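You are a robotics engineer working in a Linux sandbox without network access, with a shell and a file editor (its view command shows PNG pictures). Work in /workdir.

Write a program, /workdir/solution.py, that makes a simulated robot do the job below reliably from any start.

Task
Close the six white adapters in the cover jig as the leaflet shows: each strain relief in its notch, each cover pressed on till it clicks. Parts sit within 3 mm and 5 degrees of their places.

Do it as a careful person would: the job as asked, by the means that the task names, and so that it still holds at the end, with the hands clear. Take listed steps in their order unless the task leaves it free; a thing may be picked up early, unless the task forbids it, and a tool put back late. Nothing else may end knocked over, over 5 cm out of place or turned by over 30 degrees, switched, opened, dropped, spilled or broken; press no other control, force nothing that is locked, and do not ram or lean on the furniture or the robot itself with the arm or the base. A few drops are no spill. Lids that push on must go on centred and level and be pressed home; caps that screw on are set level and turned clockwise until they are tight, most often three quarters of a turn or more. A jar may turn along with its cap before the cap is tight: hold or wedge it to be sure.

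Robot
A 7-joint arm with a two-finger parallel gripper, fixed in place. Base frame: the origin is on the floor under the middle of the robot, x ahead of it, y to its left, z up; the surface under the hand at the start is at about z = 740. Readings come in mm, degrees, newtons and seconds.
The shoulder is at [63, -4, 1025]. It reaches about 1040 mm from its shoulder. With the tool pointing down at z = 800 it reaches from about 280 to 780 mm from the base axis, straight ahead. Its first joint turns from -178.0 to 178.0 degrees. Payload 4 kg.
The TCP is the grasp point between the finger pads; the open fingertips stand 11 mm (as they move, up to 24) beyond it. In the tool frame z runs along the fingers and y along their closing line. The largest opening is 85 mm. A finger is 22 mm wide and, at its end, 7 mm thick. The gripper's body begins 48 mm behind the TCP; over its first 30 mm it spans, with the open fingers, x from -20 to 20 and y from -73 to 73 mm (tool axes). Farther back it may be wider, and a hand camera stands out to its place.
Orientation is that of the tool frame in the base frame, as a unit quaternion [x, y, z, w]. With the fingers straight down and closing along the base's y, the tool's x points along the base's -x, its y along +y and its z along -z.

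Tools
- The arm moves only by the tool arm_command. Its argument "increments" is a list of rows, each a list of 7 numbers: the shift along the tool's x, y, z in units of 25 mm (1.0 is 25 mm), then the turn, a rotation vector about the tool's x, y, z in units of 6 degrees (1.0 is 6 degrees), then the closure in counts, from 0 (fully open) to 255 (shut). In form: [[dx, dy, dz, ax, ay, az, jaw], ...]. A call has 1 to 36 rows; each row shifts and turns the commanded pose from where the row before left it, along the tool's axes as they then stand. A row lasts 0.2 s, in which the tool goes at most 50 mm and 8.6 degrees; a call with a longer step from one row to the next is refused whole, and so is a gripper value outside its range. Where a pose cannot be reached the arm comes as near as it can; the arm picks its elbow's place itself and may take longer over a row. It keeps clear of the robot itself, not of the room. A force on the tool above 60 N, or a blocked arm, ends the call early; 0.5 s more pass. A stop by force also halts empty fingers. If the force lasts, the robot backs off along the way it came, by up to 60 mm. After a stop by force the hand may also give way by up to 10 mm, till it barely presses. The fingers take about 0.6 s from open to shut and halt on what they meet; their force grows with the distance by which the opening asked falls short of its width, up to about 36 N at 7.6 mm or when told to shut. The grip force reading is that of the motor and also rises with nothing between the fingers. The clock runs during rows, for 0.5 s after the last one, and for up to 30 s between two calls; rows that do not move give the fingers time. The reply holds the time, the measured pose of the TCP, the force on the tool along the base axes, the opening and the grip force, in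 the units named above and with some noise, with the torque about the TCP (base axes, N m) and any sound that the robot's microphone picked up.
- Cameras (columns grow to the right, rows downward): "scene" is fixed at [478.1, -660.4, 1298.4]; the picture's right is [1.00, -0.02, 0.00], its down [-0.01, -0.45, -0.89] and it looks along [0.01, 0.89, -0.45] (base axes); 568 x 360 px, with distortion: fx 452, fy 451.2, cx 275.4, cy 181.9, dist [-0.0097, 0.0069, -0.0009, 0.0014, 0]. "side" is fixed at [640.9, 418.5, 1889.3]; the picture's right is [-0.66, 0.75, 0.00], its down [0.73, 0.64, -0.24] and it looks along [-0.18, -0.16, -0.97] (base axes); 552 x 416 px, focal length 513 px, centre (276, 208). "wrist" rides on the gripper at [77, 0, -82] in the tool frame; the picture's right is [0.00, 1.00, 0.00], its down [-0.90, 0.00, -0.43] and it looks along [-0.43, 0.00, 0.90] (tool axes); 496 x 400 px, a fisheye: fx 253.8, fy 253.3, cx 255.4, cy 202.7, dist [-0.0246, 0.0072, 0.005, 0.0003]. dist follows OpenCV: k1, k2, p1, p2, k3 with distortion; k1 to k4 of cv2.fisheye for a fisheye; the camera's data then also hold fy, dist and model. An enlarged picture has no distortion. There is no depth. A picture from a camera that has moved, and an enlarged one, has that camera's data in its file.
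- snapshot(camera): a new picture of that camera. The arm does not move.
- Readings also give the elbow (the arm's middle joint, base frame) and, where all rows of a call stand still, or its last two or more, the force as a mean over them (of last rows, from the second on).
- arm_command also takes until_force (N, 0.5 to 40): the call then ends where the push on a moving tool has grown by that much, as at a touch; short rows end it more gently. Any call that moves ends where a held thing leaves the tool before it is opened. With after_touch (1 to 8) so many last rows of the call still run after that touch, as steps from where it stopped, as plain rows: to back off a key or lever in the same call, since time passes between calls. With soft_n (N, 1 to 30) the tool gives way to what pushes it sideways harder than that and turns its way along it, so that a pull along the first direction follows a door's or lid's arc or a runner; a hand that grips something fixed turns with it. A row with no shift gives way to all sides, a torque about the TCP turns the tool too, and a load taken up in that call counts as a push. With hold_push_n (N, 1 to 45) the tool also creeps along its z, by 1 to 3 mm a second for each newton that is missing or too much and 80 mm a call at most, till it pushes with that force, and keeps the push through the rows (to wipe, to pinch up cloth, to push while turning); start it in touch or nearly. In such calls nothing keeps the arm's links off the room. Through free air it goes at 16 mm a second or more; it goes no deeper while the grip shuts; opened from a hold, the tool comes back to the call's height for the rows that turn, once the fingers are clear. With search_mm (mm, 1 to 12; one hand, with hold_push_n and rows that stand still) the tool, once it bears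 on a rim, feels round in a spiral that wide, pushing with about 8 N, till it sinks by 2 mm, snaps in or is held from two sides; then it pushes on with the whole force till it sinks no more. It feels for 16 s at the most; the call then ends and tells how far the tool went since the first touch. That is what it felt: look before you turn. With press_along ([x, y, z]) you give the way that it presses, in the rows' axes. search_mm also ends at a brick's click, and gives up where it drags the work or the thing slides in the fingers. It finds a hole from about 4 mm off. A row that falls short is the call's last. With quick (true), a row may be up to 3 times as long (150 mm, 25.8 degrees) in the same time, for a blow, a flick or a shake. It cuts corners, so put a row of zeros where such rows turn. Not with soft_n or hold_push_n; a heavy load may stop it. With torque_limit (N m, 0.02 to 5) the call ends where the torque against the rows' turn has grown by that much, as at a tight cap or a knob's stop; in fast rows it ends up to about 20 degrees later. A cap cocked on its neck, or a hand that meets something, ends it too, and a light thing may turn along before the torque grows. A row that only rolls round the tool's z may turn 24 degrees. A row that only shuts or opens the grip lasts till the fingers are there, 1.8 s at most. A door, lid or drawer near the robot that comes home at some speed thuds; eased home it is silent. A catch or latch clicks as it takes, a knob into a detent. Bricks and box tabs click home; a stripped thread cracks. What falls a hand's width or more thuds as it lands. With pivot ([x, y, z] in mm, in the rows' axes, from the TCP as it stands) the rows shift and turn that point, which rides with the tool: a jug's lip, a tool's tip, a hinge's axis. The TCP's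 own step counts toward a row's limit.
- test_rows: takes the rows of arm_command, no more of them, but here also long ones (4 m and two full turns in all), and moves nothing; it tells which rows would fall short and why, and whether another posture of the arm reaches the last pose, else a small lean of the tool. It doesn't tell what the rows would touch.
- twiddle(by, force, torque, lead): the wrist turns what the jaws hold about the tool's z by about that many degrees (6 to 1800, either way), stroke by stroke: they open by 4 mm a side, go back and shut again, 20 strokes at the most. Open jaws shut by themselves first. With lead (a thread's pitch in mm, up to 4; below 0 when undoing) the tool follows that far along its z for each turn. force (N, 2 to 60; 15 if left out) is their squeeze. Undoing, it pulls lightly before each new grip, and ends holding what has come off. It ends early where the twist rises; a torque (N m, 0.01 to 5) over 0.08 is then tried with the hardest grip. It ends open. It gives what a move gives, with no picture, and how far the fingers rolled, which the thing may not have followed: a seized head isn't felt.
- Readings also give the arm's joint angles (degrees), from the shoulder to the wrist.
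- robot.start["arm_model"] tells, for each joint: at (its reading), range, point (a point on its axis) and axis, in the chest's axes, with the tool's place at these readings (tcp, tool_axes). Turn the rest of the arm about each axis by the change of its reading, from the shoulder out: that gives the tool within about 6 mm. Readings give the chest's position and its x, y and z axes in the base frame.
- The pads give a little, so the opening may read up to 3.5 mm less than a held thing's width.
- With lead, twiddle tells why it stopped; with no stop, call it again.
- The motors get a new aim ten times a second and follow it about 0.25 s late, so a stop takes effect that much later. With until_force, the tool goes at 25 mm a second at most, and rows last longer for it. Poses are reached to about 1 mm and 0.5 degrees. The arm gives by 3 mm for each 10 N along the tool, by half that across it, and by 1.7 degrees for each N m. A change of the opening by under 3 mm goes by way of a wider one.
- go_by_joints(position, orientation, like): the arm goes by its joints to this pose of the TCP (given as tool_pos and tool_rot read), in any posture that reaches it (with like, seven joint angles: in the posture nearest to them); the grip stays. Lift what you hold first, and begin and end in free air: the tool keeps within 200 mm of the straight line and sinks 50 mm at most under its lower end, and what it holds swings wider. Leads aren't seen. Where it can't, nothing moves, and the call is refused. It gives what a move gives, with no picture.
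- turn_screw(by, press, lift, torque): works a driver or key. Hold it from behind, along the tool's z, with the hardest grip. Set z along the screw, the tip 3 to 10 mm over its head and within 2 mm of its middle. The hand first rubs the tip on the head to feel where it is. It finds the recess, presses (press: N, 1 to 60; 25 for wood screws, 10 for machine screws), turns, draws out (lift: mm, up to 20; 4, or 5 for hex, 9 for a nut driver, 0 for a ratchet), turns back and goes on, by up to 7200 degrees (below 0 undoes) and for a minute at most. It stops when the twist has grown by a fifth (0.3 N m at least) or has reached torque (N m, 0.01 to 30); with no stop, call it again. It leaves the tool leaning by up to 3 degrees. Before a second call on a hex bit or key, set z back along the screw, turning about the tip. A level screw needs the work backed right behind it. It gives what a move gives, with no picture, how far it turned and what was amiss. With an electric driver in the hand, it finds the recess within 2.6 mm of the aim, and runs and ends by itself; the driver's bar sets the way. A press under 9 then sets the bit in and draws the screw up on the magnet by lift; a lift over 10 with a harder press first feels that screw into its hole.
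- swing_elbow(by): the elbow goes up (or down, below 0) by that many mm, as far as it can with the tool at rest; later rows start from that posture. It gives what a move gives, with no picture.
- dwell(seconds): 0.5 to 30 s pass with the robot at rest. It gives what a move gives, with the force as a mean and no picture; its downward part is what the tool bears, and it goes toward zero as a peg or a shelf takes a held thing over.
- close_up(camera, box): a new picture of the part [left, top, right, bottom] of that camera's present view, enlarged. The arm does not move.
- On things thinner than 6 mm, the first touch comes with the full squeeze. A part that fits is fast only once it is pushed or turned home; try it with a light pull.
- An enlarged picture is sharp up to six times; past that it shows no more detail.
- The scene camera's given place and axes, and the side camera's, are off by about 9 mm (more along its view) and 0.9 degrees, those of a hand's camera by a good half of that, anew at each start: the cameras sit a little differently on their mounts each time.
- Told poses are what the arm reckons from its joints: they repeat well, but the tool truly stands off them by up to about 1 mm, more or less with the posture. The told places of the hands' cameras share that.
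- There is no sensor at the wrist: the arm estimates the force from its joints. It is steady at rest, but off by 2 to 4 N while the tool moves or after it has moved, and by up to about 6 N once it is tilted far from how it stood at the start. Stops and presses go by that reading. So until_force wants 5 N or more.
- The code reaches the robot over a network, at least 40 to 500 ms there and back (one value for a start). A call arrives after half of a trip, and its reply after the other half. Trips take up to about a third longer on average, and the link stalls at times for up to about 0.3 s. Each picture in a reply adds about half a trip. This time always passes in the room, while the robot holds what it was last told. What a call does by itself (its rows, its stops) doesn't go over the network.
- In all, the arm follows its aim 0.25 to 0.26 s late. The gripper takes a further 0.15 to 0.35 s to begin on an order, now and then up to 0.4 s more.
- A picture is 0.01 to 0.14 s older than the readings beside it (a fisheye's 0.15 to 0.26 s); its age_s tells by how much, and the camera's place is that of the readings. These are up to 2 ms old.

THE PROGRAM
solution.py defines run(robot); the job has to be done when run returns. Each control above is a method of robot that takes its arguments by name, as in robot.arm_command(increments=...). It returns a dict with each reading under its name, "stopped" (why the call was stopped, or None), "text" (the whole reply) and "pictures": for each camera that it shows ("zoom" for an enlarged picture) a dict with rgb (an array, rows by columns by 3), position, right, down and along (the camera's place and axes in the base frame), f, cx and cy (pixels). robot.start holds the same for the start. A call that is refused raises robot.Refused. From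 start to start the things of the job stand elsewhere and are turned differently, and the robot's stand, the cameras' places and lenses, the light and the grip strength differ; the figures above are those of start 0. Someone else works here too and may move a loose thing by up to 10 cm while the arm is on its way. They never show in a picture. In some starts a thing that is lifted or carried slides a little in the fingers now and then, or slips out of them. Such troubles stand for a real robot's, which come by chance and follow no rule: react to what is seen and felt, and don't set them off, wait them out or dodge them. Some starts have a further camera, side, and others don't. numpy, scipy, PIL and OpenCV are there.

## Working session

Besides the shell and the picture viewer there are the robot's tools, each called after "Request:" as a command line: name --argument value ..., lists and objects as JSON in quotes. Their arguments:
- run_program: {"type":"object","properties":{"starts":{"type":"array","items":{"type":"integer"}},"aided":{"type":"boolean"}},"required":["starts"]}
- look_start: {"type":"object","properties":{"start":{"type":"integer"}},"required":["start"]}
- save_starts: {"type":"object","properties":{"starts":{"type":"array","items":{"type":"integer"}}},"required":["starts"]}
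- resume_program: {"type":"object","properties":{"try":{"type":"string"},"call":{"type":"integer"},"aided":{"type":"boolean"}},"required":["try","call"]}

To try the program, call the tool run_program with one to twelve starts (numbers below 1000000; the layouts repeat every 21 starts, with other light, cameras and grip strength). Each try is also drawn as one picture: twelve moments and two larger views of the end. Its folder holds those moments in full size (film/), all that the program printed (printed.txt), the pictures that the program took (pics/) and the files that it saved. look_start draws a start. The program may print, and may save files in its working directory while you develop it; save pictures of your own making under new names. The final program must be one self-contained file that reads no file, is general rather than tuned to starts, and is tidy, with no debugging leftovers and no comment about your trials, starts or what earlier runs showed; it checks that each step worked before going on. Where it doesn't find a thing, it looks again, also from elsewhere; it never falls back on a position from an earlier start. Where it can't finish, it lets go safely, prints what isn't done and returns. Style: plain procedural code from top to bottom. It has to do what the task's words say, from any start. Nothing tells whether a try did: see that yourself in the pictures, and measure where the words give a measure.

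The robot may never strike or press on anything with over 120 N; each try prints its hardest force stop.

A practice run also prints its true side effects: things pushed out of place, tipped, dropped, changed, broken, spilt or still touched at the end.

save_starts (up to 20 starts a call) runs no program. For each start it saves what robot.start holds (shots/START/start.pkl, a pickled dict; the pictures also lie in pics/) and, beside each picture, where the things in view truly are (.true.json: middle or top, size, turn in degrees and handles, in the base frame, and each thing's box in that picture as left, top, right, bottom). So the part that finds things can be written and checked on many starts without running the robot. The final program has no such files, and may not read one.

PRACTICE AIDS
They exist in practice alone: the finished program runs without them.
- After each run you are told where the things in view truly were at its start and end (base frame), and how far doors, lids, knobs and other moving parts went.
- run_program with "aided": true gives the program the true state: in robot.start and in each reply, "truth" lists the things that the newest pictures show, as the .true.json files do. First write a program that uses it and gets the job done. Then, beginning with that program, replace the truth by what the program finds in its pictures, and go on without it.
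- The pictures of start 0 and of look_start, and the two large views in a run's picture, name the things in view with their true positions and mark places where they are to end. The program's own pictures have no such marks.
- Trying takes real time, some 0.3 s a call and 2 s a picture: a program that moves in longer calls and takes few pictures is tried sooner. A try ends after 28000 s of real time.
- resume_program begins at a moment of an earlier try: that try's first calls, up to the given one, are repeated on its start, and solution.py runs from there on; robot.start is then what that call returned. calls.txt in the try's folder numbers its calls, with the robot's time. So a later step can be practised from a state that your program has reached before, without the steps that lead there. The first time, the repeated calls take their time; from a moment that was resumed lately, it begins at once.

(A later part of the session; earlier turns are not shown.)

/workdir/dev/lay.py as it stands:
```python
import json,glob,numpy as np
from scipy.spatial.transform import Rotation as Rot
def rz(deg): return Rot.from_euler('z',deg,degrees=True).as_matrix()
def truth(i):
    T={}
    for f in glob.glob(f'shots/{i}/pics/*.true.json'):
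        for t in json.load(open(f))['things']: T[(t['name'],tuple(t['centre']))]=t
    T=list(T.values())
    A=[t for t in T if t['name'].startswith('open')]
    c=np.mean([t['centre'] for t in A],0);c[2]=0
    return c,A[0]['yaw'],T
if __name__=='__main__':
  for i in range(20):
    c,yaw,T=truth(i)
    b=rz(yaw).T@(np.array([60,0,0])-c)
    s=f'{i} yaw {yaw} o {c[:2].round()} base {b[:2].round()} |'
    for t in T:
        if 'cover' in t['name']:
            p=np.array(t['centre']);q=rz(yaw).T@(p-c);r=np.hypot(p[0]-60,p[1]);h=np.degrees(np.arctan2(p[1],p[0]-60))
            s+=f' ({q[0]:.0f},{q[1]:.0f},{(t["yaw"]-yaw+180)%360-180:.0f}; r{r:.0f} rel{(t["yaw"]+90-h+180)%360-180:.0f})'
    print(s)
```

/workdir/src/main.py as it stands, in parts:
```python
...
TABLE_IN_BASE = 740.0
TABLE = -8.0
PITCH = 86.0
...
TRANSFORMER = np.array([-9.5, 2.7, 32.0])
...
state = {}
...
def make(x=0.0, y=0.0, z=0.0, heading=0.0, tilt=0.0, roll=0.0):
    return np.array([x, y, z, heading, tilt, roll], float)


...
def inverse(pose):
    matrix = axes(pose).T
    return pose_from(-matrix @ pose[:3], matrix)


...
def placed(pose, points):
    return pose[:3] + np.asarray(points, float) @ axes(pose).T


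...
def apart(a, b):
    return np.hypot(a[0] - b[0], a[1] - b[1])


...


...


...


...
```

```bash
def let_go():
    """Set down whatever is held, open the fingers and lift the hand."""
    if holding():
        move([at_height(hand(), TABLE)], 3.0, still=0, force=7)
        grip(JAW_COVER if state["opening"] > 20 else JAW_RELIEF)
    rise()


# ---------------------------------------------------------------- seeing

def view_of(picture):
    matrix = np.column_stack([picture["right"], picture["down"], picture["along"]])
    return dict(picture, told=pose_from(picture["position"], matrix))


def snapshot():
    return view_of(note(state["robot"].snapshot(camera="wrist"))["pictures"]["wrist"])


def close_up(centre, radius):
    """An enlarged wrist picture of the place within radius of centre."""
    wide = dict(state["wrist"], told=join(state["hand"], state["eye"]))
    rim = project(wide, centre[:3] + radius * np.array([[1, 0, 0], [-1, 0, 0], [0, 1, 0], [0, -1, 0]]))
    half = int(np.clip(np.ptp(rim, axis=0).max() / 2, 41, 150))
    size = np.array(wide["rgb"].shape[1::-1])
    u, v = np.clip((rim.min(0) + rim.max(0)) / 2, half, size - half).astype(int).tolist()
    reply = state["robot"].close_up(camera="wrist", box=[u - half, v - half, u + half, v + half])
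    return view_of(note(reply)["pictures"]["zoom"])


def project(view, points, mount=None):
    camera = join(within(state["jig"], view["told"]), state["mount"] if mount is None else mount)
    x, y, z = np.moveaxis((points - camera[:3]) @ axes(camera), -1, 0)
    if view.get("model") == "fisheye":
        radius = np.maximum(np.hypot(x, y), 1e-9)
        angle = np.minimum(np.arctan2(radius, z), 1.6)
        scale = angle * np.polyval([*view["dist"][::-1], 1], angle ** 2) / radius
    else:
        scale = 1 / np.maximum(z, 1e-3)
    return np.stack([view["cx"] + view["f"] * x * scale, view["cy"] + view.get("fy", view["f"]) * y * scale], -1)


def sample(image, pixels):
    pixels = np.clip(pixels, -9, 9999).astype(np.float32)
    return cv2.remap(image, pixels[..., 0], pixels[..., 1], cv2.INTER_LINEAR)


def grid(half_x, half_y, cell):
    """Points of a plane, x growing along the columns and y along the rows."""
    x, y = (np.arange(-int(half / cell), int(half / cell) + 1) * cell for half in (half_x, half_y))
    return np.stack(np.broadcast_arrays(x[None], y[:, None], 0.0), -1)


def whiteness(view):
    return view["rgb"].min(2).astype(np.float32)


def greyness(view):
    """Bright where there is no colour, in light and in shade alike."""
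    rgb = cv2.GaussianBlur(view["rgb"].astype(np.float32), (0, 0), 0.8) + 6
    return np.clip(255 - 800 * np.abs(np.log(rgb[..., 1] / rgb[..., 0])), 0, 255)


def likeness(patch, template):
    """Correlation of template with patch; a faint checker keeps blank parts from scoring."""
    checker = (np.indices(patch.shape).sum(0) % 2 * 12).astype(np.float32)
    return cv2.matchTemplate(patch + checker, template.astype(np.float32), cv2.TM_CCOEFF_NORMED)


def vertex(before, peak, after):
    return 0.5 * (before - after) / np.minimum(before - 2 * peak + after, -1e-9)


def search(view, image, template, cell, pose, reach, headings=(0,), least=0.4):
    """Where template shows in the plane of pose, within reach of it: (score, pose), best first."""
    half = np.array(template.shape[::-1]) // 2
    size = reach + cell * (np.hypot(*half) + 1)
    patch = sample(image, project(view, placed(pose, grid(size, size, cell))))
    middle = patch.shape[0] // 2
    hits = []
    for heading in headings:
        spin = cv2.getRotationMatrix2D((middle, middle), float(heading), 1)
        score = likeness(cv2.warpAffine(patch, spin, patch.shape), template)
        peaks = (score == cv2.dilate(score, np.ones((9, 9)))) & (score > least)
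        for v, u in np.argwhere(peaks[1:-1, 1:-1]) + 1:
            shift = ([u + vertex(*score[v, u - 1:u + 2]), v + vertex(*score[v - 1:v + 2, u])] + half - middle) * cell
            if np.hypot(*shift) <= reach:
                hits.append((float(score[v, u]), heading, shift))
    found = []
    for score, heading, shift in sorted(hits, key=lambda hit: -hit[0])[:400]:
        hit = join(join(pose, make(heading=heading)), make(*shift))
        if all(apart(hit, other) > cell * half.min() * 1.5 for _, other in found):
            found.append((score, hit))
    return found


def camera_over(pose, height):
    """The hand pose that puts the camera at that height straight over pose."""
    eye = join(state["eye"], state["mount"])
    return join(make(*pose[:2], height, pose[3]), make(*-eye[:3]))


# ---------------------------------------------------------------- the jig

def transformer_row(view):
    """The longest evenly spaced row of yellow transformers in the picture, as points of the base frame."""
    cell = 3.0
    points = grid(1000, 1000, cell) + [0, 0, TABLE_IN_BASE - TABLE + TRANSFORMER[2]]
    red, green, blue = np.moveaxis(sample(view["rgb"], project(view, placed(inverse(state["jig"]), points))), -1, 0) * 1.0
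    yellow = (np.minimum(red, green) > 1.35 * blue + 15) & (np.abs(red - green) < 0.17 * green)
    yellow = cv2.morphologyEx(yellow.astype(np.uint8), cv2.MORPH_OPEN, np.ones((4, 4), np.uint8))
    _, _, stats, centres = cv2.connectedComponentsWithStats(yellow)
    areas = stats[:, cv2.CC_STAT_AREA] * cell ** 2
    centres = points[0, 0, :2] + centres[(areas > 400) & (areas < 3500)] * cell
    best = []
    for pair in itertools.permutations(centres, 2):
        row = list(pair)
        if abs(apart(*pair) - PITCH) > 14:
            continue
        while len(row) < 6:
            expected = row[-1] + (row[-1] - row[0]) / (len(row) - 1)
            nearest = min(centres, key=lambda centre: apart(centre, expected))
            if apart(nearest, expected) > 16:
                break
            row.append(nearest)
        best = max(best, row, key=len)
    return np.array(best)


def set_jig(row, height):
    """Lay the jig's frame on a row of transformers; the leads are on the robot's side."""
    middle, along = row.mean(0), row[-1] - row[0]
    ahead = np.array([along[1], -along[0]])
    ahead *= np.sign(ahead @ (middle - SHOULDER_IN_BASE[:2]))
    state["jig"] = join(make(*middle, height, np.degrees(np.arctan2(ahead[1], ahead[0]))), make(*-TRANSFORMER[:2]))
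    state["adapters"] = [make(y=PITCH * (2.5 - index)) for index in range(6)]


def lookout(direction):
    """A high hand pose near the robot, in that direction from its shoulder."""
    return join(make(*(shoulder() + [0, 0, 35]), direction), make(380))


def find_jig():
    """Find the whole row of adapters and return the picture from above that shows it."""
    plate = TABLE_IN_BASE - TABLE
    rows = [transformer_row(view_of(picture)) for picture in state["robot"].start["pictures"].values()]
    row = max(rows, key=len)
    go([np.r_[lookout(azimuth(hand()))[:3], hand()[3:]]])
    for direction in (azimuth(row.mean(0)) if len(row) else 0, 0, 50, -50, 100, -100):
        state["jig"] = make()
        take_posture(lookout(direction))
        if len(row) < 3:
            row = transformer_row(snapshot())
        for _ in range(3):
            if len(row) < 3:
                break
            set_jig(row, plate)
            go([make(-70, 0, 230, 0, 22)])
            view = snapshot()
            row = transformer_row(view)
            if len(row) == 6:
                set_jig(row, plate)
                return view
        row = []
    raise Setback("the jig with its six adapters was not found")


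def find_leaflet(view):
    """Fit the leaflet's lower outline; if it doesn't show, keep a wide place free for it."""
    half = LEAFLET_WIDTH / 2
    edges = [((0, y, 0), (0, 0, 4)) for y in np.linspace(-half + 8, half - 8, 16)]
    edges += [((0, side * half, z), (0, -side * 4, 0)) for side in (-1, 1) for z in np.linspace(8, 110, 8)]
    points, inward = np.array(edges, float).transpose(1, 0, 2)
    poses = np.array([make(x, y, TABLE, heading, -LEAFLET_LEAN) for x in range(78, 190, 3)
                      for y in range(-90, 91, 4) for heading in np.arange(-9, 9.1, 1.5)])
    image, turned = whiteness(view), axes(poses).transpose(0, 2, 1)
    inside, outside = (sample(image, project(view, poses[:, None, :3] + (points + way * inward) @ turned))
                       for way in (1, -1))
    contrast = ((inside - outside) / (inside + outside + 20)).mean(1)
    if contrast.max() > 0.2:
        state["leaflet"], state["leaflet width"] = poses[contrast.argmax()], LEAFLET_WIDTH + 10


def find_marks(view, adapter, reach):
    """The capacitor tops of an adapter that stands within reach of that pose: {mark: pixel}."""
    image, cell = whiteness(view), 0.2
    found = []
    for mark, radius in zip(MARKS, MARK_RADII):
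        disc = np.clip((radius - np.linalg.norm(grid(radius + 1.2, radius + 1.2, cell), axis=-1)) / 0.4, -1, 1)
        found.append(search(view, image, disc, cell, join(adapter, make(*mark)), reach, least=0.6))
    shifts = [[hit[:3] - placed(adapter, mark) for _, hit in hits] for mark, hits in zip(MARKS, found)]
    best = {}
    for common in itertools.chain(*shifts):
        agreed = {mark: project(view, hit[:3]) for mark in range(len(MARKS))
                  for (_, hit), shift in zip(found[mark], shifts[mark]) if apart(shift, common) < 1.5 + reach / 5}
        best = max(best, agreed, key=len)
    return best


def fit_adapter(sightings, adapter, mount=None):
    """Fit the adapter's pose to the marks seen, and the camera's mount too if one is given."""
    def misfit(values):
        pose, tried = make(*values[:4]), None if mount is None else values[4:]
        errors = [(project(view, placed(pose, MARKS[list(marks)]), tried) - list(marks.values())).ravel() * 160 / view["f"]
                  for view, marks in sightings]
        return np.concatenate(errors + ([] if mount is None else [tried / [80, 80, 80, 8, 8, 8]]))

    fit = least_squares(misfit, np.r_[adapter[:4], [] if mount is None else mount], loss="soft_l1", f_scale=0.2)
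    return make(*fit.x[:4]), fit.x[4:], np.sqrt(np.mean(fit.fun ** 2))


def calibrate_camera():
    """Look at one adapter from all round to learn how the camera sits. Returns the plate's height."""
    adapter, sightings = state["adapters"][2], []
    centre = make(*MARKS.mean(0))
    # Heading, tilt and roll of the hand, how far back from its axis the camera looks, and how far away it is.
    for heading, tilt, roll, back, distance in (
            (0, 0, 0, 5, 230), (0, 0, 0, 25, 160), (0, 0, 22, 15, 170), (80, 0, 0, 5, 160), (80, 24, 0, 25, 170),
            (0, 0, 0, 0, 140), (-80, 24, 0, 25, 170), (-80, 0, 0, 5, 160), (0, 0, -22, 15, 170)):
        target = join(adapter, centre)
        sight = join(make(*state["eye"][:3]), make(-distance * np.sin(np.radians(back)), 0, -distance * np.cos(np.radians(back))))
        pose = join(make(*target[:3], heading, tilt, roll), inverse(sight))
        if route(hand(), pose)[1] < 0:
            continue
        go([pose])
        view = close_up(target, 55 if sightings else 70)
        marks = find_marks(view, adapter, 8 if len(sightings) > 4 else 20)
        if len(marks) == len(MARKS):
            sightings.append((view, marks))
            adapter, state["mount"], error = fit_adapter(sightings, adapter, state["mount"])
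    if len(sightings) < 6 or error > 0.3:
        raise Setback("the hand camera could not be calibrated")
    return state["jig"][2] + adapter[2]


def measure_adapter(index):
    for aside, height in ((0, 175), (25, 200), (-25, 230)):
        adapter = state["adapters"][index]
        centre = join(adapter, make(*MARKS.mean(0)))
        travel(camera_over(join(centre, make(10, aside)), height))
        view = close_up(centre, 50)
        marks = find_marks(view, adapter, 9)
        if len(marks) == len(MARKS):
            adapter, _, error = fit_adapter([(view, marks)], adapter)
            if error < 0.25 and abs(adapter[2]) < 3:
                state["adapters"][index] = adapter
                return adapter
    raise Setback(f"adapter {index + 1} was not found in its place")


def survey_jig():
    overview = find_jig()
    height = calibrate_camera()
    row = transformer_row(overview)
    if len(row) == 6:
        set_jig(row, height)
    find_leaflet(overview)


# ---------------------------------------------------------------- strain reliefs

def relief_template(cell, middle, length):
    """The silhouette of that stretch of a relief, seen from above."""
    x, y, _ = np.moveaxis(grid(length / 2, 7.5, cell), -1, 0)
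    half = np.interp(x + middle, *RELIEF_OUTLINE, left=1.4, right=-1)
    return cv2.GaussianBlur(np.clip((half - np.abs(y)) / cell + 0.5, 0, 1), (0, 0), 0.2 / cell)


def match_relief(view, pose, reach, swing, middle, length):
    """(score, pose) of the relief that shows best near pose."""
    image, score, pose = greyness(view), 0.0, join(pose, make(middle))
    for cell, step in ((0.4, 4.0), (0.125, 0.5)):
        hits = search(view, image, relief_template(cell, middle, length), cell, pose, reach,
                      np.arange(-swing, swing + 0.1, step))
        if not hits:
            return 0.0, pose
        (score, pose), reach, swing = hits[0], 1.5, 5
    return score, join(pose, make(-middle))


def find_relief(adapter):
    """The pose of this adapter's relief, and whether it is at the notch rather than on the plate."""
    seat = join(adapter, RELIEF_SEAT)
    lying = at_height(join(seat, make(-18)), adapter[2] + FLANGE)
    for ahead, aside, radius in ((0, 0, 28), (-8, 18, 48), (-8, -18, 48), (-35, 0, 60)):
        travel(camera_over(join(lying, make(ahead, aside)), 170))
        view = close_up(join(lying, make(ahead)), radius)
        score, relief = match_relief(view, seat, 3.5, 16, -10, 15)
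        other, loose = match_relief(view, lying, min(radius, 42), 180, -6, 24)
        if score > 0.8 and score > other - 0.05:
            return relief, True
        if other > 0.78:
            return loose, False
    raise Setback("a strain relief was not found")


def pick_relief(relief, adapter):
    """Take a relief by the tops of its flanges. Returns its pose in the hand."""
    over = make(z=FLANGE - RELIEF_BITE + tip_reach(2 * FLANGE))
    fingertips = [(11, y, -over[2]) for y in (-17, 17)]
    for back in range(5, 14):
        grasp = join(relief, over + make(-back))
        wall_gap = -52 - placed(within(adapter, grasp), fingertips)[:, 0].max()
        if wall_gap > 1.5 or relief[2] > adapter[2] + 12:
            break
    state["jaw"] = JAW_RELIEF
    travel(raised(grasp, 34))
    sink(grasp, (14, 6, 0))
    held = within(hand(), relief) * [1, 0, 1, 0, 0, 0]
    grip(JAW_SHUT)
    if not 7.5 < state["opening"] < 11.5:
        grip(JAW_RELIEF)
        raise Setback("the fingers missed a strain relief")
    return held


def seat_relief(held, adapter):
    """Lower the held relief into its notch; if it catches, lay it down on the plate again."""
    goal = join(join(adapter, RELIEF_SEAT), inverse(held))
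    go([at_height(hand(), goal[2] + 20), raised(goal, 20)], 8.0)
    for _ in range(2):
        sink(goal, (14, 9.5))
        if not holding():
            raise Setback("a strain relief slipped out of the fingers")
        if press(goal, 7, 1.0) < 1.5 or press(goal, 12, 1.0) < 1.5:
            press(goal, 14, 1.0)
            grip(JAW_RELIEF)
            return
        go([at_height(hand(), goal[2] + 20)], 8.0)
    lay_relief_down(adapter)


def lay_relief_down(adapter):
    spot = join(adapter, RELIEF_SEAT + make(-27, 0, 46))
    go([at_height(hand(), spot[2]), spot], 8.0)
    let_go()


def press_relief(relief):
    """Push a relief home with shut fingertips. Returns how high it then stands over its seat."""
    goal = join(relief, make(-5, 0, FLANGE + tip_reach(0)))
    state["jaw"] = JAW_SHUT
    travel(raised(goal, 22))
    sink(goal, (10,))
    press(goal, 14)
    press(goal, 6, 0.5)
    return hand()[2] - goal[2]


def fit_relief(index):
    """One round of work on this adapter's relief. True once it is seen and felt to be home."""
    adapter = measure_adapter(index)
    relief, at_notch = find_relief(adapter)
    if not at_notch:
        seat_relief(pick_relief(relief, adapter), adapter)
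        relief, at_notch = find_relief(adapter)
    if not at_notch:
        return False
    height = press_relief(relief)
    relief, at_notch = find_relief(adapter)
    error = within(join(adapter, RELIEF_SEAT), relief)
    if at_notch and abs(height) < 1.3 and np.hypot(*error[:2]) < 1.6 and abs(error[3]) < 4:
        return True
    if at_notch:
        pick_relief(raised(relief, height), adapter)
        lay_relief_down(adapter)
    return False


# ---------------------------------------------------------------- finding covers

def cover_template(cell):
    x, y, _ = np.moveaxis(grid(COVER_LENGTH / 2 + 6, COVER_WIDTH / 2 + 6, cell), -1, 0)
    template = np.full(x.shape, 0.25)
    for (back, front, half), shade in (((-52, 52, 29), 1.0), (LABEL, 0.55), (BARCODE, 0.75)):
        template[(x >= back) & (x <= front) & (np.abs(y) <= half)] = shade
    return cv2.GaussianBlur(template, (0, 0), 0.8)


def fit_label(view, cover, free):
    """Fit the first so many values of a cover's pose to its label's edges; None if they aren't there."""
    back, front, half = LABEL
    edges = [((x, side * half, 0), (0, side, 0)) for side in (-1, 1) for x in np.linspace(back + 2, front - 2, 20)]
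    edges += [((x, y, 0), (side, 0, 0)) for x, side in ((back, -1), (front, 1)) for y in np.linspace(2 - half, half - 2, 15)]
    points, outward = np.array(edges, float).transpose(1, 0, 2)
    image, cover = np.log(whiteness(view) + 15), cover.copy()
    for span in (3.0, 2.0, 1.0):
        offsets = np.linspace(-span, span, 41)
        lines = project(view, placed(cover, points[:, None] + offsets[:, None] * outward[:, None]))
        slope = cv2.GaussianBlur(np.gradient(sample(image, lines), axis=1), (0, 1), 2.5)
        each, best = np.arange(len(points)), slope[:, 1:-1].argmax(1) + 1
        step = (lines[:, -1] - lines[:, 0]) / 40
        seen = lines[each, best] + step * np.clip(vertex(*(slope[each, best + k] for k in (-1, 0, 1))), -1, 1)[:, None]
        along = project(view, placed(cover, points + np.cross(outward, [0, 0, 1]))) - lines[:, 20]
        normal = along[:, ::-1] * [1, -1] / (along ** 2).sum(1)[:, None]

        def misfit(values):
            return ((project(view, placed(np.r_[values, cover[free:]], points)) - seen) * normal).sum(1)

        fit = least_squares(misfit, cover[:free], loss="cauchy", f_scale=span / 8)
        cover[:free] = fit.x
    rise_across = slope.sum(1)
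    return cover if np.mean((np.abs(fit.fun) < 0.3) & (rise_across > 0.08)) > 0.7 else None


def measure_cover(guess, reach=12, swing=8, heights=(0,)):
    """The pose of the cover near guess, from an enlarged picture; None if there is none."""
    view = close_up(guess, 60 + reach)
    eye = join(hand(), state["eye"])[:3]
    hits = []
    for height in heights:
        plane = guess + make(*(eye - guess[:3]) * height / (eye[2] - guess[2]))
        hits += search(view, whiteness(view), cover_template(1.0), 1.0, plane, reach, np.arange(-swing, swing + 1, 4))
    for _, hit in sorted(hits, key=lambda hit: -hit[0])[:4]:
        for start in (hit, join(hit, make(heading=180))):
            cover = fit_label(view, start, 6)
            if cover is None:
                continue
            if abs(cover[2] - TABLE - COVER_HEIGHT) < 4 and lean(cover) < 5:
                level = fit_label(view, cover * [1, 1, 1, 1, 0, 0], 4)
                cover = cover if level is None else level
            return cover
    return None


def on_adapter(cover):
    """The index of the adapter that this cover sits on about rightly, or None."""
    for index, adapter in enumerate(state["adapters"]):
        error = within(join(adapter, COVER_SEAT), cover)
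        if np.hypot(*error[:2]) < 2.2 and abs(error[2]) < 3.5 and abs(error[3]) < 2.5 and lean(error) < 4:
            return index
    return None


def survey(side):
    """Look over the table left (1) or right (-1) of the jig, or the jig itself (0), for loose covers."""
    centre = make(0, 380 * side, TABLE)
    cells = placed(centre, grid(320, 300, 4.0))
    bare, covers = np.zeros(cells.shape[:2], bool), []
    heights = (0, 28) if side else (0, 14, 28, 40)
    seats = [join(state["adapters"][index], COVER_SEAT) for index in state["closed"]]
    state["jaw"] = JAW_OPEN
    for x, tilt in ((-130, 8), (-50, 24)):
        travel(make(x, 330 * side, 215, 15 * side, tilt))
        view = snapshot()
        red, green, blue = np.moveaxis(sample(view["rgb"], project(view, cells)), -1, 0) * 1.0
        bare |= (green > 1.08 * red + 2) & (green > 0.97 * blue) & (2 * green > 1.1 * (red + blue))
        hits = []
        for height in heights:
            hits += search(view, whiteness(view), cover_template(2.0), 2.0, raised(centre, COVER_HEIGHT + height),
                           340, range(0, 360, 6), least=0.55)
        tried = []
        for _, hit in sorted(hits, key=lambda hit: -hit[0]):
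            if any(apart(hit, other) < 45 for other in covers + tried) or any(apart(hit, seat) < 25 for seat in seats):
                continue
            tried.append(hit)
            cover = measure_cover(hit, heights=(0, -12, 12))
            if cover is not None and on_adapter(cover) not in state["closed"]:
                covers.append(cover)
    state["loose covers"], state["bare table"] = covers, (cells, bare)
    if side and bare.sum() > 2000:
        state["wall"] = np.percentile(cells[bare][:, 0], 99.5)
    return covers


# ---------------------------------------------------------------- bringing covers within reach

def cover_grasp(heading=0, offset=0, tilt=0):
    """A hand pose in a cover's frame, with the fingertips just over the cover's lower edge."""
    tip, angle = tip_reach(COVER_WIDTH), np.radians(tilt)
    height = 4.5 - COVER_HEIGHT + tip * np.cos(angle) + 11 * np.sin(angle)
    return join(make(heading=heading), make(offset - (tip - 10) * np.sin(angle), 0, height, 0, tilt))


def rank_grasps(cover, others):
    """(effort, grasp) for the grasps of a cover, easiest first. Over 100 a grasp won't do.

    Only the one with no effort, upright and with the camera at the label's end, serves to fit the cover.
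    """
    kinds = np.array(list(itertools.product((0, 180), (0, -15, 15, -30), TILTS)))
    grasps = np.array([cover_grasp(*kind) for kind in kinds])
    poses = join(cover, grasps)
    above = poses.copy()
    above[:, 2] = np.maximum(poses[:, 2] + 30, CARRY_HEIGHT)
    balls, boxes = hand_balls(COVER_OPENING), obstacles(others)
    margin = np.minimum(slack(poses, balls, boxes), slack(above, balls, boxes))
    effort = np.abs(kinds) @ [0.02, 0.4, 1] + np.where(margin < 0, 100 - 20 * margin, 0)
    return [(effort[index], grasps[index]) for index in np.argsort(effort)]


def pick_cover(cover, grasp):
    """Take a cover, after a last look from above it. Returns its pose in the hand."""
    state["jaw"] = JAW_COVER
    pose = join(cover, grasp)
    travel(at_height(pose, max(pose[2] + 55, CARRY_HEIGHT)))
    seen = measure_cover(cover)
    if seen is None or apart(seen, cover) > 8 or abs(wrap(seen[3] - cover[3])) > 8:
        raise Setback("a cover is no longer where it was")
    pose = join(seen, grasp)
    go([raised(pose, 30)], 20.0)
    sink(pose, (12, 0))
    held = within(hand(), seen) * [1, 0, 1, 1, 1, 0]
    grip(JAW_SHUT)
    if abs(state["opening"] - COVER_WIDTH) > 3.5:
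        grip(JAW_COVER)
        raise Setback("the fingers did not close squarely on a cover")
    state["loose covers"] = [other for other in state["loose covers"] if other is not cover]
    return held


def free_spot(cover, grasp, others):
    """A bare place on the table to which this grasp can bring the cover, the handier the better."""
    cells, bare = state["bare table"]
    own = distance_to(obstacles([cover])[-1:], cells + [0, 0, 5]) < 16
    room = cv2.distanceTransform(np.pad(bare | own, 1).astype(np.uint8), cv2.DIST_L2, 5)[1:-1, 1:-1] * 4.0
    places = cells[::5, ::5][room[::5, ::5] > 72]
    spots = np.array([make(x, y, TABLE + COVER_HEIGHT, heading) for x, y, _ in places for heading in range(0, 360, 20)])
    if not len(spots):
        return None
    balls, boxes = hand_balls(COVER_OPENING), obstacles(others)
    spots = spots[slack(join(spots, grasp), balls, boxes) >= 0]
    if not len(spots):
        return None
    upright = slack(join(spots, cover_grasp()), balls, boxes)
    cost = (30 * np.maximum(12 - upright, 0) + np.linalg.norm(spots[:, :2] - cover[:2], axis=1)
            + 0.5 * np.abs(wrap(spots[:, 3] - cover[3])))
    for spot in spots[np.argsort(cost)[:400]]:
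        if route(join(cover, grasp), join(spot, grasp), others, inverse(grasp))[1] >= 0:
            return spot
    return None


def shift_cover(cover, grasp, spot):
    held = pick_cover(cover, grasp)
    goal = join(spot, inverse(held))
    travel(at_height(goal, max(goal[2] + 40, CARRY_HEIGHT)), held)
    go([raised(goal, 15)], 15.0)
    press(goal, 6, 2.0)
    grip(JAW_COVER)
    go([raised(hand(), 55)], 20.0)


def hook_pose(point, heading, tilt):
    """The hand pose at which the back of the shut fingers meets a cover's top edge at point."""
    behind = (COVER_HEIGHT - 4) / np.cos(np.radians(tilt))
    return join(make(*point, heading, tilt), make(11, 0, tip_reach(0) - behind))


def plan_swing(cover, others):
    """Hand poses that hook a cover behind one end and swing it round to where it is easier to take.

    Pulled near one end, a cover turns about a point near the other.
    """
    balls, boxes = hand_balls(0.0), obstacles(others)
    outline = [(x, y, -COVER_HEIGHT + 3) for x in (-52, -26, 0, 26, 52) for y in (-29, 29)]
    best_effort, best = rank_grasps(cover, others)[0][0] - 10, None
    for end, side, angle in itertools.product((-1, 1), (-1, 1), (20, 35, 50, 65)):
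        pivot = make(-40 * end)
        poses = [join(join(cover, pivot + make(heading=-end * side * part)), -pivot) for part in np.linspace(0, angle, 6)]
        gaps = [distance_to(boxes, placed(pose, outline)).min() for pose in poses]
        effort = rank_grasps(poses[-1], others)[0][0] + 0.1 * angle
        if min(gaps) < min(12, gaps[0] - 1) or effort >= best_effort:
            continue
        points = [placed(poses[0], (38 * end, 43 * side, 0))] + [placed(pose, (38 * end, 29 * side, 0)) for pose in poses]
        facing = poses[0][3] + 90 * side - end * side * angle / 2
        for tilt, aside in itertools.product(TILTS, (0, -15, 15, -30, 30)):
            stroke = np.array([hook_pose(point, facing + aside, tilt) for point in points])
            if abs(aside) + angle / 2 < 60 and slack(np.vstack([stroke, raised(stroke, 50)]), balls, boxes).min() >= 0:
                best_effort, best = effort, stroke
                break
    return best


def swing_cover(cover, stroke):
    state["jaw"] = JAW_COVER
    travel(at_height(stroke[0], max(stroke[0][2] + 50, CARRY_HEIGHT)))
    seen = measure_cover(cover)
    if seen is not None and apart(seen, cover) > 6:
        raise Setback("a cover is no longer where it was")
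    grip(JAW_SHUT)
    sink(stroke[0], (25, 0))
    move(stroke[1:], 4.0, force=10)
    go([hand() + stroke[0] - stroke[1]], 4.0)
    go([raised(hand(), 55)], 20.0)


# ---------------------------------------------------------------- fitting covers

def put_cover_on(held, index):
    """Bring the held cover over its adapter, see how it sits in the fingers and press it on."""
    seat = join(state["adapters"][index], COVER_SEAT)
    travel(raised(join(seat, inverse(held)), 32), held)
    cover = measure_cover(join(hand(), held), 8, 0, (0, -5)) if holding() else None
    if cover is None:
        raise Setback("a cover slipped in the fingers")
    goal = join(seat, within(cover, hand()))
    sink(goal, (24, 17))
    if press(goal, 8) < 4:
        press(goal, 22, 1.0)
    grip(JAW_COVER)
    rise()


def see_cover_on(index):
    seat = join(state["adapters"][index], COVER_SEAT)
    state["jaw"] = JAW_COVER
    travel(camera_over(join(seat, make(35)), 185))
    return measure_cover(seat, heights=(0, 8))


def press_cover(index):
    """Press on the middle of a cover with shut fingertips. Returns how high it then stands over its seat."""
    goal = join(state["adapters"][index], COVER_SEAT + make(z=tip_reach(0)))
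    state["jaw"] = JAW_SHUT
    travel(raised(goal, 25))
    height = press(goal, 30)
    rise()
    return height


def confirm_cover(index, clicks):
    """Count an adapter as closed if its cover sits rightly and has clicked, or has been pressed right down."""
    cover = see_cover_on(index)
    if cover is None or on_adapter(cover) != index:
        raise Setback(f"the cover of adapter {index + 1} does not sit rightly")
    if state["clicks"] == clicks:
        height = press_cover(index)
        if state["clicks"] == clicks and height > 0.8:
            raise Setback(f"the cover of adapter {index + 1} does not click")
    state["closed"].add(index)


def work_on_cover(covers, side):
    """Do the next thing to the handiest of these covers: fit it, bring it nearer or swing it round."""
    choices = []
    for cover in covers:
        others = [other for other in covers if other is not cover]
        choices.append((rank_grasps(cover, others), cover, others))
    choices.sort(key=lambda choice: choice[0][0][0] + apart(choice[1], shoulder()) / 20)
    for grasps, cover, others in choices:
        if grasps[0][0] == 0:
            vacant = [index for index in state["reliefs fitted"] if index not in state["closed"]]
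            index = min(vacant, key=lambda index: apart(state["adapters"][index], cover))
            held, clicks = pick_cover(cover, grasps[0][1]), state["clicks"]
            put_cover_on(held, index)
            return confirm_cover(index, clicks)
        for effort, grasp in grasps[:6]:
            spot = free_spot(cover, grasp, others) if effort < 100 else None
            if spot is not None:
                return shift_cover(cover, grasp, spot)
        stroke = plan_swing(cover, others)
        if stroke is not None:
            return swing_cover(cover, stroke)
    raise Setback("no cover can be taken as it lies")


# ---------------------------------------------------------------- the job

def attempt(step, *arguments):
    """Run a step; after a setback free the hand and return None."""
    try:
        return step(*arguments) or False
    except (Setback, state["robot"].Refused) as setback:
        print("Setback:", setback)
    try:
        let_go()
    except (Setback, state["robot"].Refused) as setback:
        print("Setback:", setback)
    return None


def fit_all_reliefs():
    for index in range(6):
        if any(attempt(fit_relief, index) for _ in range(6)):
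            state["reliefs fitted"].add(index)


def fit_all_covers():
    for side in (1, -1, 0) * 3:
        setbacks = 0
        for _ in range(14):
            if state["closed"] == state["reliefs fitted"]:
                return
            covers = attempt(survey, side)
            if not covers or setbacks == 3:
                break
            setbacks += attempt(work_on_cover, covers, side) is None


def run(robot):
    state.update({"robot": robot, "jig": make(), "mount": make(), "jaw": JAW_OPEN, "clicks": 0, "wall": 280.0,
                  "leaflet": make(90, 0, TABLE, 0, -LEAFLET_LEAN), "leaflet width": LEAFLET_WIDTH + 100,
                  "adapters": [], "loose covers": [], "reliefs fitted": set(), "closed": set()})
    note(robot.start)
    state["wrist"] = view_of(robot.start["pictures"]["wrist"])
    state["eye"] = within(state["hand"], state["wrist"]["told"])
    if any(attempt(survey_jig) is not None for _ in range(3)):
        fit_all_reliefs()
        fit_all_covers()
        attempt(travel, make(-120, 0, 200))
    for index in range(6):
        if index not in state["reliefs fitted"]:
            print(f"Not done: adapter {index + 1} has neither its strain relief nor its cover fitted.")
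        elif index not in state["closed"]:
            print(f"Not done: adapter {index + 1} has no cover pressed on.")
    print(f"{len(state['closed'])} of 6 adapters are closed.")
E
cat > src/harness.py <<'E'


# ======== development logging only
import pickle as _pk, time as _tm, traceback as _tb
np.set_printoptions(precision=2, suppress=True, linewidth=200)
_LOG = []
def _fmt(x):
    if isinstance(x, dict) and 'rgb' in x: return f"view{x.get('n')}"
    if isinstance(x, dict): return '{' + ','.join(f'{k}:{_fmt(v)}' for k, v in x.items()) + '}'
    if isinstance(x, np.ndarray): return '[' + ' '.join(f'{v:.2f}'.rstrip('0').rstrip('.') for v in x.ravel()[:14]) + ']'
    if isinstance(x, (list, tuple)): return '(' + ', '.join(_fmt(v) for v in x[:8]) + ')'
    if isinstance(x, float): return f'{x:.3g}'
    return str(x)[:60]
def _wrap(name, args=True, pre=False):
    f = globals()[name]
    def g(*a, **k):
        if pre: print(f"== {name} {_fmt(a) if args else ''} t={state.get('t')} call {state.get('ncall')}")
        r = f(*a, **k)
        if not pre or r is not None: print(f"{name} {_fmt(a) if args else ''} -> {_fmt(r)}")
        return r
    globals()[name] = g
_note = note
def note(reply):
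    state['ncall'] = state.get('ncall', -1) + 1
    _note(reply)
    if 'time' in reply: state['t'] = reply['time']; state['reply'] = reply
    if reply.get('truth'): state['truth'] = reply['truth']
    extra = [l for l in reply['text'].splitlines() if l.startswith('heard') or 'reach' in l or 'stopped' in l and 'as much as was asked' not in l]
    if extra: print('   !!', state['ncall'], [e[:170] for e in extra])
    return reply
_view_of = view_of
def view_of(p):
    v = _view_of(p); v['n'] = len(_LOG)
    _LOG.append(dict(v, jig=state['jig'].copy(), mount=state['mount'].copy(), hand=state['hand'].copy(), call=state.get('ncall'), who=[f.name for f in _tb.extract_stack()[-8:-1] if f.name != 'g'], adapters=[a.copy() for a in state['adapters']]))
    return v
_move = move
def move(goals, step=40.0, still=1, force=None):
    r = _move(goals, step, still, force); y = state['reply']
    if VERBOSE: print(f"   move{len(goals)} f={force} at {_fmt(hand())} err {_fmt(np.r_[(hand()-goals[-1])[:3], wrap((hand()-goals[-1])[3:])]) if len(goals) else ''} F {y['contact_force']} w {y['grip_width']} j {[round(j) for j in y['joint angles']]} {'STOP' if r else ''}")
    return r
for _n in ('fit_relief', 'pick_relief', 'seat_relief', 'lay_relief_down', 'survey', 'pick_cover', 'put_cover_on', 'shift_cover', 'swing_cover', 'confirm_cover'): _wrap(_n, pre=True)
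for _n in ('match_relief', 'press', 'press_relief', 'press_cover', 'measure_cover', 'measure_adapter'): _wrap(_n)
for _n in ('transformer_row', 'fit_adapter', 'calibrate_camera', 'free_spot', 'plan_swing'): _wrap(_n, args=False)
_run = run
def run(robot):
    t0 = _tm.time()
    try: _run(robot)
    finally:
        print('jig', _fmt(state['jig']), 'leaflet', _fmt(state['leaflet']), 'wall', state['wall'], 'mount', _fmt(state['mount']), 'real', round(_tm.time() - t0), 'cpu', round(_tm.process_time()), 'pics', len(_LOG))
        _pk.dump(_LOG, open('log.pkl', 'wb'))
VERBOSE = True
E
cat > my/t0.py <<'E'
import sys,pickle,time;sys.path[:0]=['src','dev']
from main import *
from lay import truth
np.set_printoptions(precision=2,suppress=True,linewidth=150)
for i in range(20):
    s=pickle.load(open(f'shots/{i}/start.pkl','rb'))
    state.update(jig=make(),mount=make(),clicks=0);t=time.time()
    o,yaw,T=truth(i);out=[]
    for k,p in s['pictures'].items():
        state['jig']=make();r=transformer_row(view_of(p));out.append((k,len(r)))
        if len(r)==6: set_jig(r,748);out.append((state['jig'][:4]-[*o[:2],748,yaw+90])[[0,1,3]])
    print(i,*out,round(time.time()-t,1))
E
python3 my/t0.py
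```

```text
0 ('scene', 6) [-12.59 -28.35   0.84] ('wrist', 3) ('side', 2) 0.1
1 ('scene', 6) [  2.18 -19.68   1.12] ('wrist', 6) [-7.42 -0.25  0.66] ('side', 6) [10.36 -4.04 -0.13] 0.1
2 ('scene', 6) [ 15.24 -23.34   0.63] ('wrist', 4) ('side', 6) [-7.25 10.3  -0.35] 0.1
3 ('scene', 6) [-5.44 38.11 -0.97] ('wrist', 6) [1.41 2.38 0.44] ('side', 6) [-10.85   9.28   0.06] 0.1
4 ('scene', 6) [-9.41 27.62  0.12] ('wrist', 6) [-5.77  4.06  0.24] ('side', 6) [15.41  6.23 -0.16] 0.1
5 ('scene', 6) [-10.14 -21.91   1.51] ('wrist', 6) [ -3.93 -11.78   0.22] ('side', 6) [8.3  0.28 0.05] 0.1
6 ('scene', 6) [-30.46  -9.82  -0.16] ('wrist', 0) ('side', 0) 0.1
7 ('scene', 6) [ 2.59 -2.47  0.11] ('wrist', 5) ('side', 6) [-4.34  2.3   0.48] 0.1
8 ('scene', 6) [-21.65  -3.4    0.24] ('wrist', 5) ('side', 6) [-5.59 16.13 -0.47] 0.1
9 ('scene', 6) [ 4.82 14.1  -1.27] ('wrist', 0) ('side', 3) 0.1
10 ('scene', 6) [-2.58 -2.43  0.36] ('wrist', 6) [-11.45  -3.74   0.53] ('side', 5) 0.1
11 ('scene', 6) [ 4.84 15.62 -1.09] ('wrist', 6) [-6.57 16.48 -0.48] ('side', 6) [2.39 6.85 0.26] 0.1
12 ('scene', 6) [  8.9  -11.84   0.16] ('wrist', 6) [-3.1  -2.54 -0.38] ('side', 6) [ 2.77 12.    0.16] 0.1
13 ('scene', 6) [  0.27 -19.54   0.26] ('wrist', 6) [-6.02  2.5  -0.76] ('side', 3) 0.1
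14 ('scene', 6) [ 12.46 -43.72  -0.15] ('wrist', 4) ('side', 6) [-9.18  9.2   0.22] 0.1
15 ('scene', 6) [29.58 31.52 -1.01] ('wrist', 6) [7.91 5.28 0.7 ] ('side', 6) [ 3.72  2.9  -0.01] 0.1
16 ('scene', 6) [ 1.89 41.63 -0.85] ('wrist', 6) [-6.52  0.48  1.02] ('side', 6) [-2.62 11.35 -0.49] 0.1
17 ('scene', 6) [ 6.9  28.59 -0.92] ('wrist', 6) [-3.94  0.7  -0.26] ('side', 6) [ 3.52 -0.11  0.99] 0.1
18 ('scene', 6) [-17.56  87.69   1.03] ('wrist', 6) [ 3.6   1.61 -0.03] ('side', 6) [ 6.63  1.13 -0.22] 0.1
19 ('scene', 6) [-1.49 -2.3   0.14] ('wrist', 4) ('side', 6) [ 4.88 -9.66  0.13] 0.1
```

```bash
cd /workdir; cat > my/t1.py <<'E'
import sys,pickle,time;sys.path[:0]=['src','dev']
from main import *
from lay import truth
ims=[]
for i in (0,6,9,13,14,19):
    s=pickle.load(open(f'shots/{i}/start.pkl','rb'))
    state.update(jig=make(),mount=make(),clicks=0)
    o,yaw,T=truth(i);row=[]
    for k in('wrist','side'):
        v=view_of(s['pictures'][k]);im=sample(v['rgb'],project(v,placed(make(*o[:2],780,yaw),grid(300,70,1.5))))[::-1]
        r,g,b=np.moveaxis(im,-1,0)*1.0
        row+=[im[...,::-1],cv2.cvtColor(np.clip((np.minimum(r,g)-b)*2,0,255).astype(np.uint8),cv2.COLOR_GRAY2BGR)]
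        print(i,k,[im[53,int(200+(-217+86*a)/1.5)].tolist() for a in range(6)])
    ims.append(np.hstack(row))
cv2.imwrite('my/a.png',np.vstack(ims))
E
python3 my/t1.py
```

```text
0 wrist [[252, 254, 175], [253, 253, 175], [252, 253, 174], [245, 247, 164], [239, 241, 160], [228, 230, 159]]
0 side [[255, 255, 162], [254, 253, 161], [255, 255, 167], [254, 253, 155], [255, 255, 166], [255, 255, 175]]
6 wrist [[253, 254, 216], [248, 248, 212], [242, 243, 211], [240, 241, 209], [241, 240, 202], [239, 238, 203]]
6 side [[254, 254, 184], [255, 255, 187], [255, 255, 190], [255, 255, 177], [255, 255, 180], [255, 255, 182]]
9 wrist [[255, 255, 186], [255, 255, 181], [254, 254, 185], [255, 255, 191], [255, 255, 191], [254, 254, 176]]
9 side [[252, 248, 126], [254, 249, 127], [255, 250, 132], [51, 47, 35], [255, 248, 144], [255, 246, 137]]
13 wrist [[244, 249, 162], [243, 250, 161], [245, 252, 164], [246, 254, 172], [250, 255, 163], [252, 255, 157]]
13 side [[237, 254, 158], [236, 254, 160], [240, 255, 162], [238, 255, 163], [238, 255, 161], [235, 253, 159]]
14 wrist [[0, 0, 0], [0, 0, 0], [255, 255, 209], [255, 255, 207], [255, 255, 197], [255, 255, 195]]
14 side [[255, 255, 153], [254, 255, 157], [255, 255, 165], [255, 255, 162], [255, 255, 163], [255, 255, 162]]
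19 wrist [[0, 0, 0], [0, 0, 0], [243, 242, 145], [245, 245, 144], [246, 245, 140], [252, 253, 151]]
19 side [[239, 238, 116], [228, 226, 110], [233, 231, 110], [224, 222, 104], [223, 222, 106], [230, 229, 110]]
```

View /workdir/my/a.png

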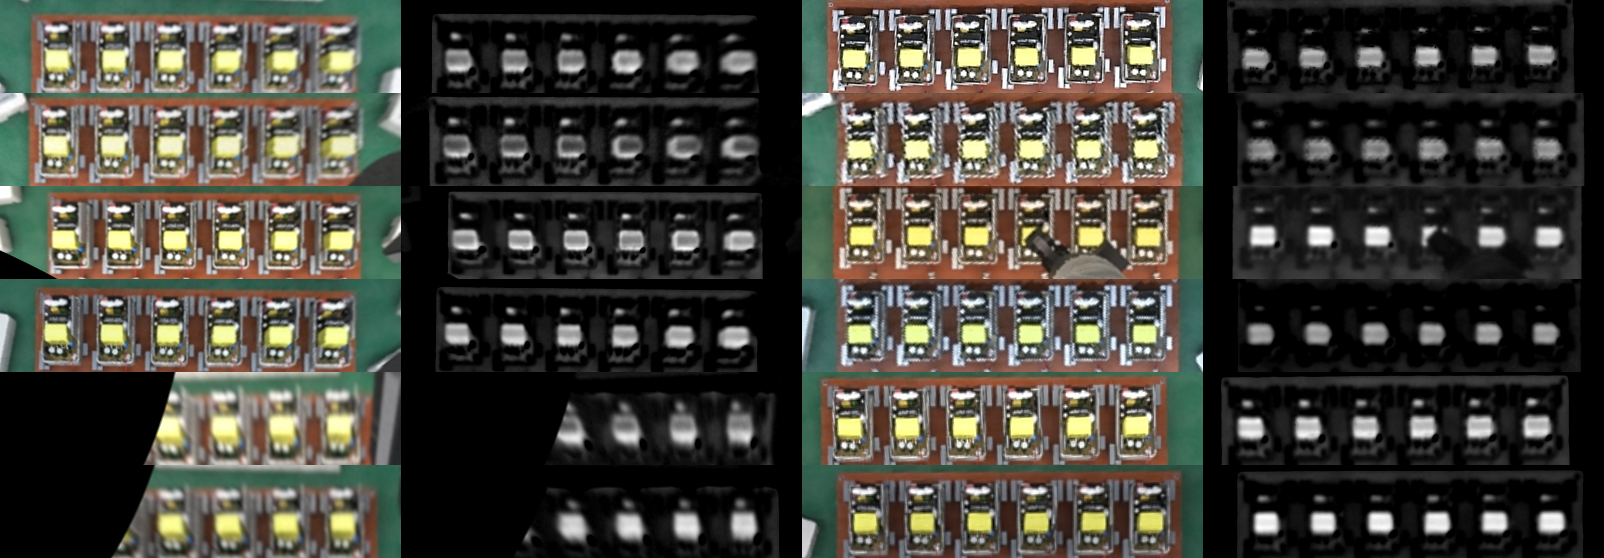

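```bash
cd /workdir; python3 - <<'E'
s=open('src/main.py').read()
a=s.index('def transformer_row');b=s.index('def set_jig')
s=s[:a]+'''def colours(view, points):
    return np.moveaxis(sample(view["rgb"], project(view, points)).astype(np.float32), -1, 0)


def longest_row(centres):
    best = []
    for pair in itertools.permutations(centres, 2):
        row = list(pair)
        if abs(apart(*pair) - PITCH) > 14:
            continue
        while len(row) < 6:
            expected = row[-1] + (row[-1] - row[0]) / (len(row) - 1)
            nearest = min(centres, key=lambda centre: apart(centre, expected))
            if apart(nearest, expected) > 14:
                break
            row.append(nearest)
        best = max(best, row, key=len)
    return np.array(best)


def transformer_row(view):
    """The longest evenly spaced row of yellow transformers in the picture, as points of the base frame."""
    cell = 3.0
    points = grid(1000, 1000, cell) + [0, 0, TABLE_IN_BASE - TABLE + TRANSFORMER[2]]
    red, green, blue = colours(view, placed(inverse(state["jig"]), points))
    yellowness = cv2.GaussianBlur(np.minimum(red, green) - blue - np.abs(red - green), (0, 0), 1.3)
    rows = []
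    for level in (50, 35, 24, 16):
        yellow = cv2.morphologyEx((yellowness > level).astype(np.uint8), cv2.MORPH_OPEN, np.ones((6, 6), np.uint8))
        _, _, stats, centres = cv2.connectedComponentsWithStats(yellow)
        areas = stats[:, cv2.CC_STAT_AREA] * cell ** 2
        rows.append(longest_row(points[0, 0, :2] + centres[(areas > 600) & (areas < 3500)] * cell))
    return max(rows, key=len)


'''+s[b:]
s=s.replace('''np.moveaxis(sample(view["rgb"], project(view, cells)), -1, 0) * 1.0''','colours(view, cells)')
open('src/main.py','w').write(s)
E
python3 my/t0.py; cat src/main.py src/harness.py > solution.py
```

```text
0 ('scene', 6) [-12.82 -26.38   0.76] ('wrist', 6) [-7.99 -5.65 -0.01] ('side', 6) [-4.59  1.88  0.49] 0.1
1 ('scene', 6) [  2.3  -19.15   1.2 ] ('wrist', 6) [-5.18 -1.39  0.44] ('side', 6) [11.26 -3.92 -0.14] 0.1
2 ('scene', 6) [ 14.79 -21.28   0.64] ('wrist', 4) ('side', 6) [-6.7   9.46 -0.21] 0.1
3 ('scene', 6) [-5.24 38.6  -1.05] ('wrist', 6) [ 6.93 -0.58  0.67] ('side', 6) [-11.03   8.96  -0.08] 0.1
4 ('scene', 6) [-9.95 32.45 -0.31] ('wrist', 6) [-4.35  3.    0.24] ('side', 6) [15.67  5.93 -0.27] 0.1
5 ('scene', 6) [-10.37 -17.86   1.09] ('wrist', 6) [ -3.68 -11.59   0.23] ('side', 6) [ 9.21 -0.58  0.08] 0.1
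6 ('scene', 6) [-26.22 -11.85  -0.41] ('wrist', 6) [-0.04  3.4   0.16] ('side', 6) [ 2.09 -4.14  0.14] 0.1
7 ('scene', 6) [ 2.71 -0.83 -0.09] ('wrist', 5) ('side', 6) [-3.3   1.38  0.36] 0.1
8 ('scene', 6) [-21.92  -1.88   0.16] ('wrist', 5) ('side', 6) [-4.96 16.27 -0.45] 0.1
9 ('scene', 6) [ 4.67 15.53 -1.65] ('wrist', 6) [ 5.19 -2.8  -0.03] ('side', 3) 0.1
10 ('scene', 6) [-0.17 -3.62  0.68] ('wrist', 6) [-7.03 -2.93 -0.02] ('side', 5) 0.1
11 ('scene', 6) [ 5.5  15.24 -1.26] ('wrist', 6) [-6.31 14.71 -0.47] ('side', 6) [2.54 6.89 0.22] 0.1
12 ('scene', 6) [ 9.76 -7.3  -0.19] ('wrist', 6) [-2.71 -2.18 -0.41] ('side', 6) [ 2.7  12.34  0.22] 0.1
13 ('scene', 6) [ -0.4  -16.6    0.36] ('wrist', 6) [-5.08  1.85 -0.65] ('side', 6) [ 2.28 -0.34  0.  ] 0.1
14 ('scene', 6) [ 13.68 -36.92   0.14] ('wrist', 4) ('side', 6) [-8.48  8.33  0.26] 0.1
15 ('scene', 6) [31.51 34.57 -1.28] ('wrist', 6) [8.1  4.54 0.46] ('side', 6) [ 3.16  3.09 -0.02] 0.1
16 ('scene', 6) [ 1.51 44.09 -1.21] ('wrist', 6) [-4.64  1.54 -0.05] ('side', 6) [-3.11 10.32 -0.38] 0.1
17 ('scene', 6) [ 8.17 29.08 -0.97] ('wrist', 6) [-4.03  0.18 -0.14] ('side', 6) [3.85 0.41 1.  ] 0.1
18 ('scene', 6) [-15.97  81.79   1.09] ('wrist', 6) [ 4.91  2.68 -0.05] ('side', 6) [ 6.04  1.24 -0.02] 0.1
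19 ('scene', 6) [-1.19 -0.91  0.2 ] ('wrist', 4) ('side', 6) [ 5.35 -9.91  0.02] 0.1
```

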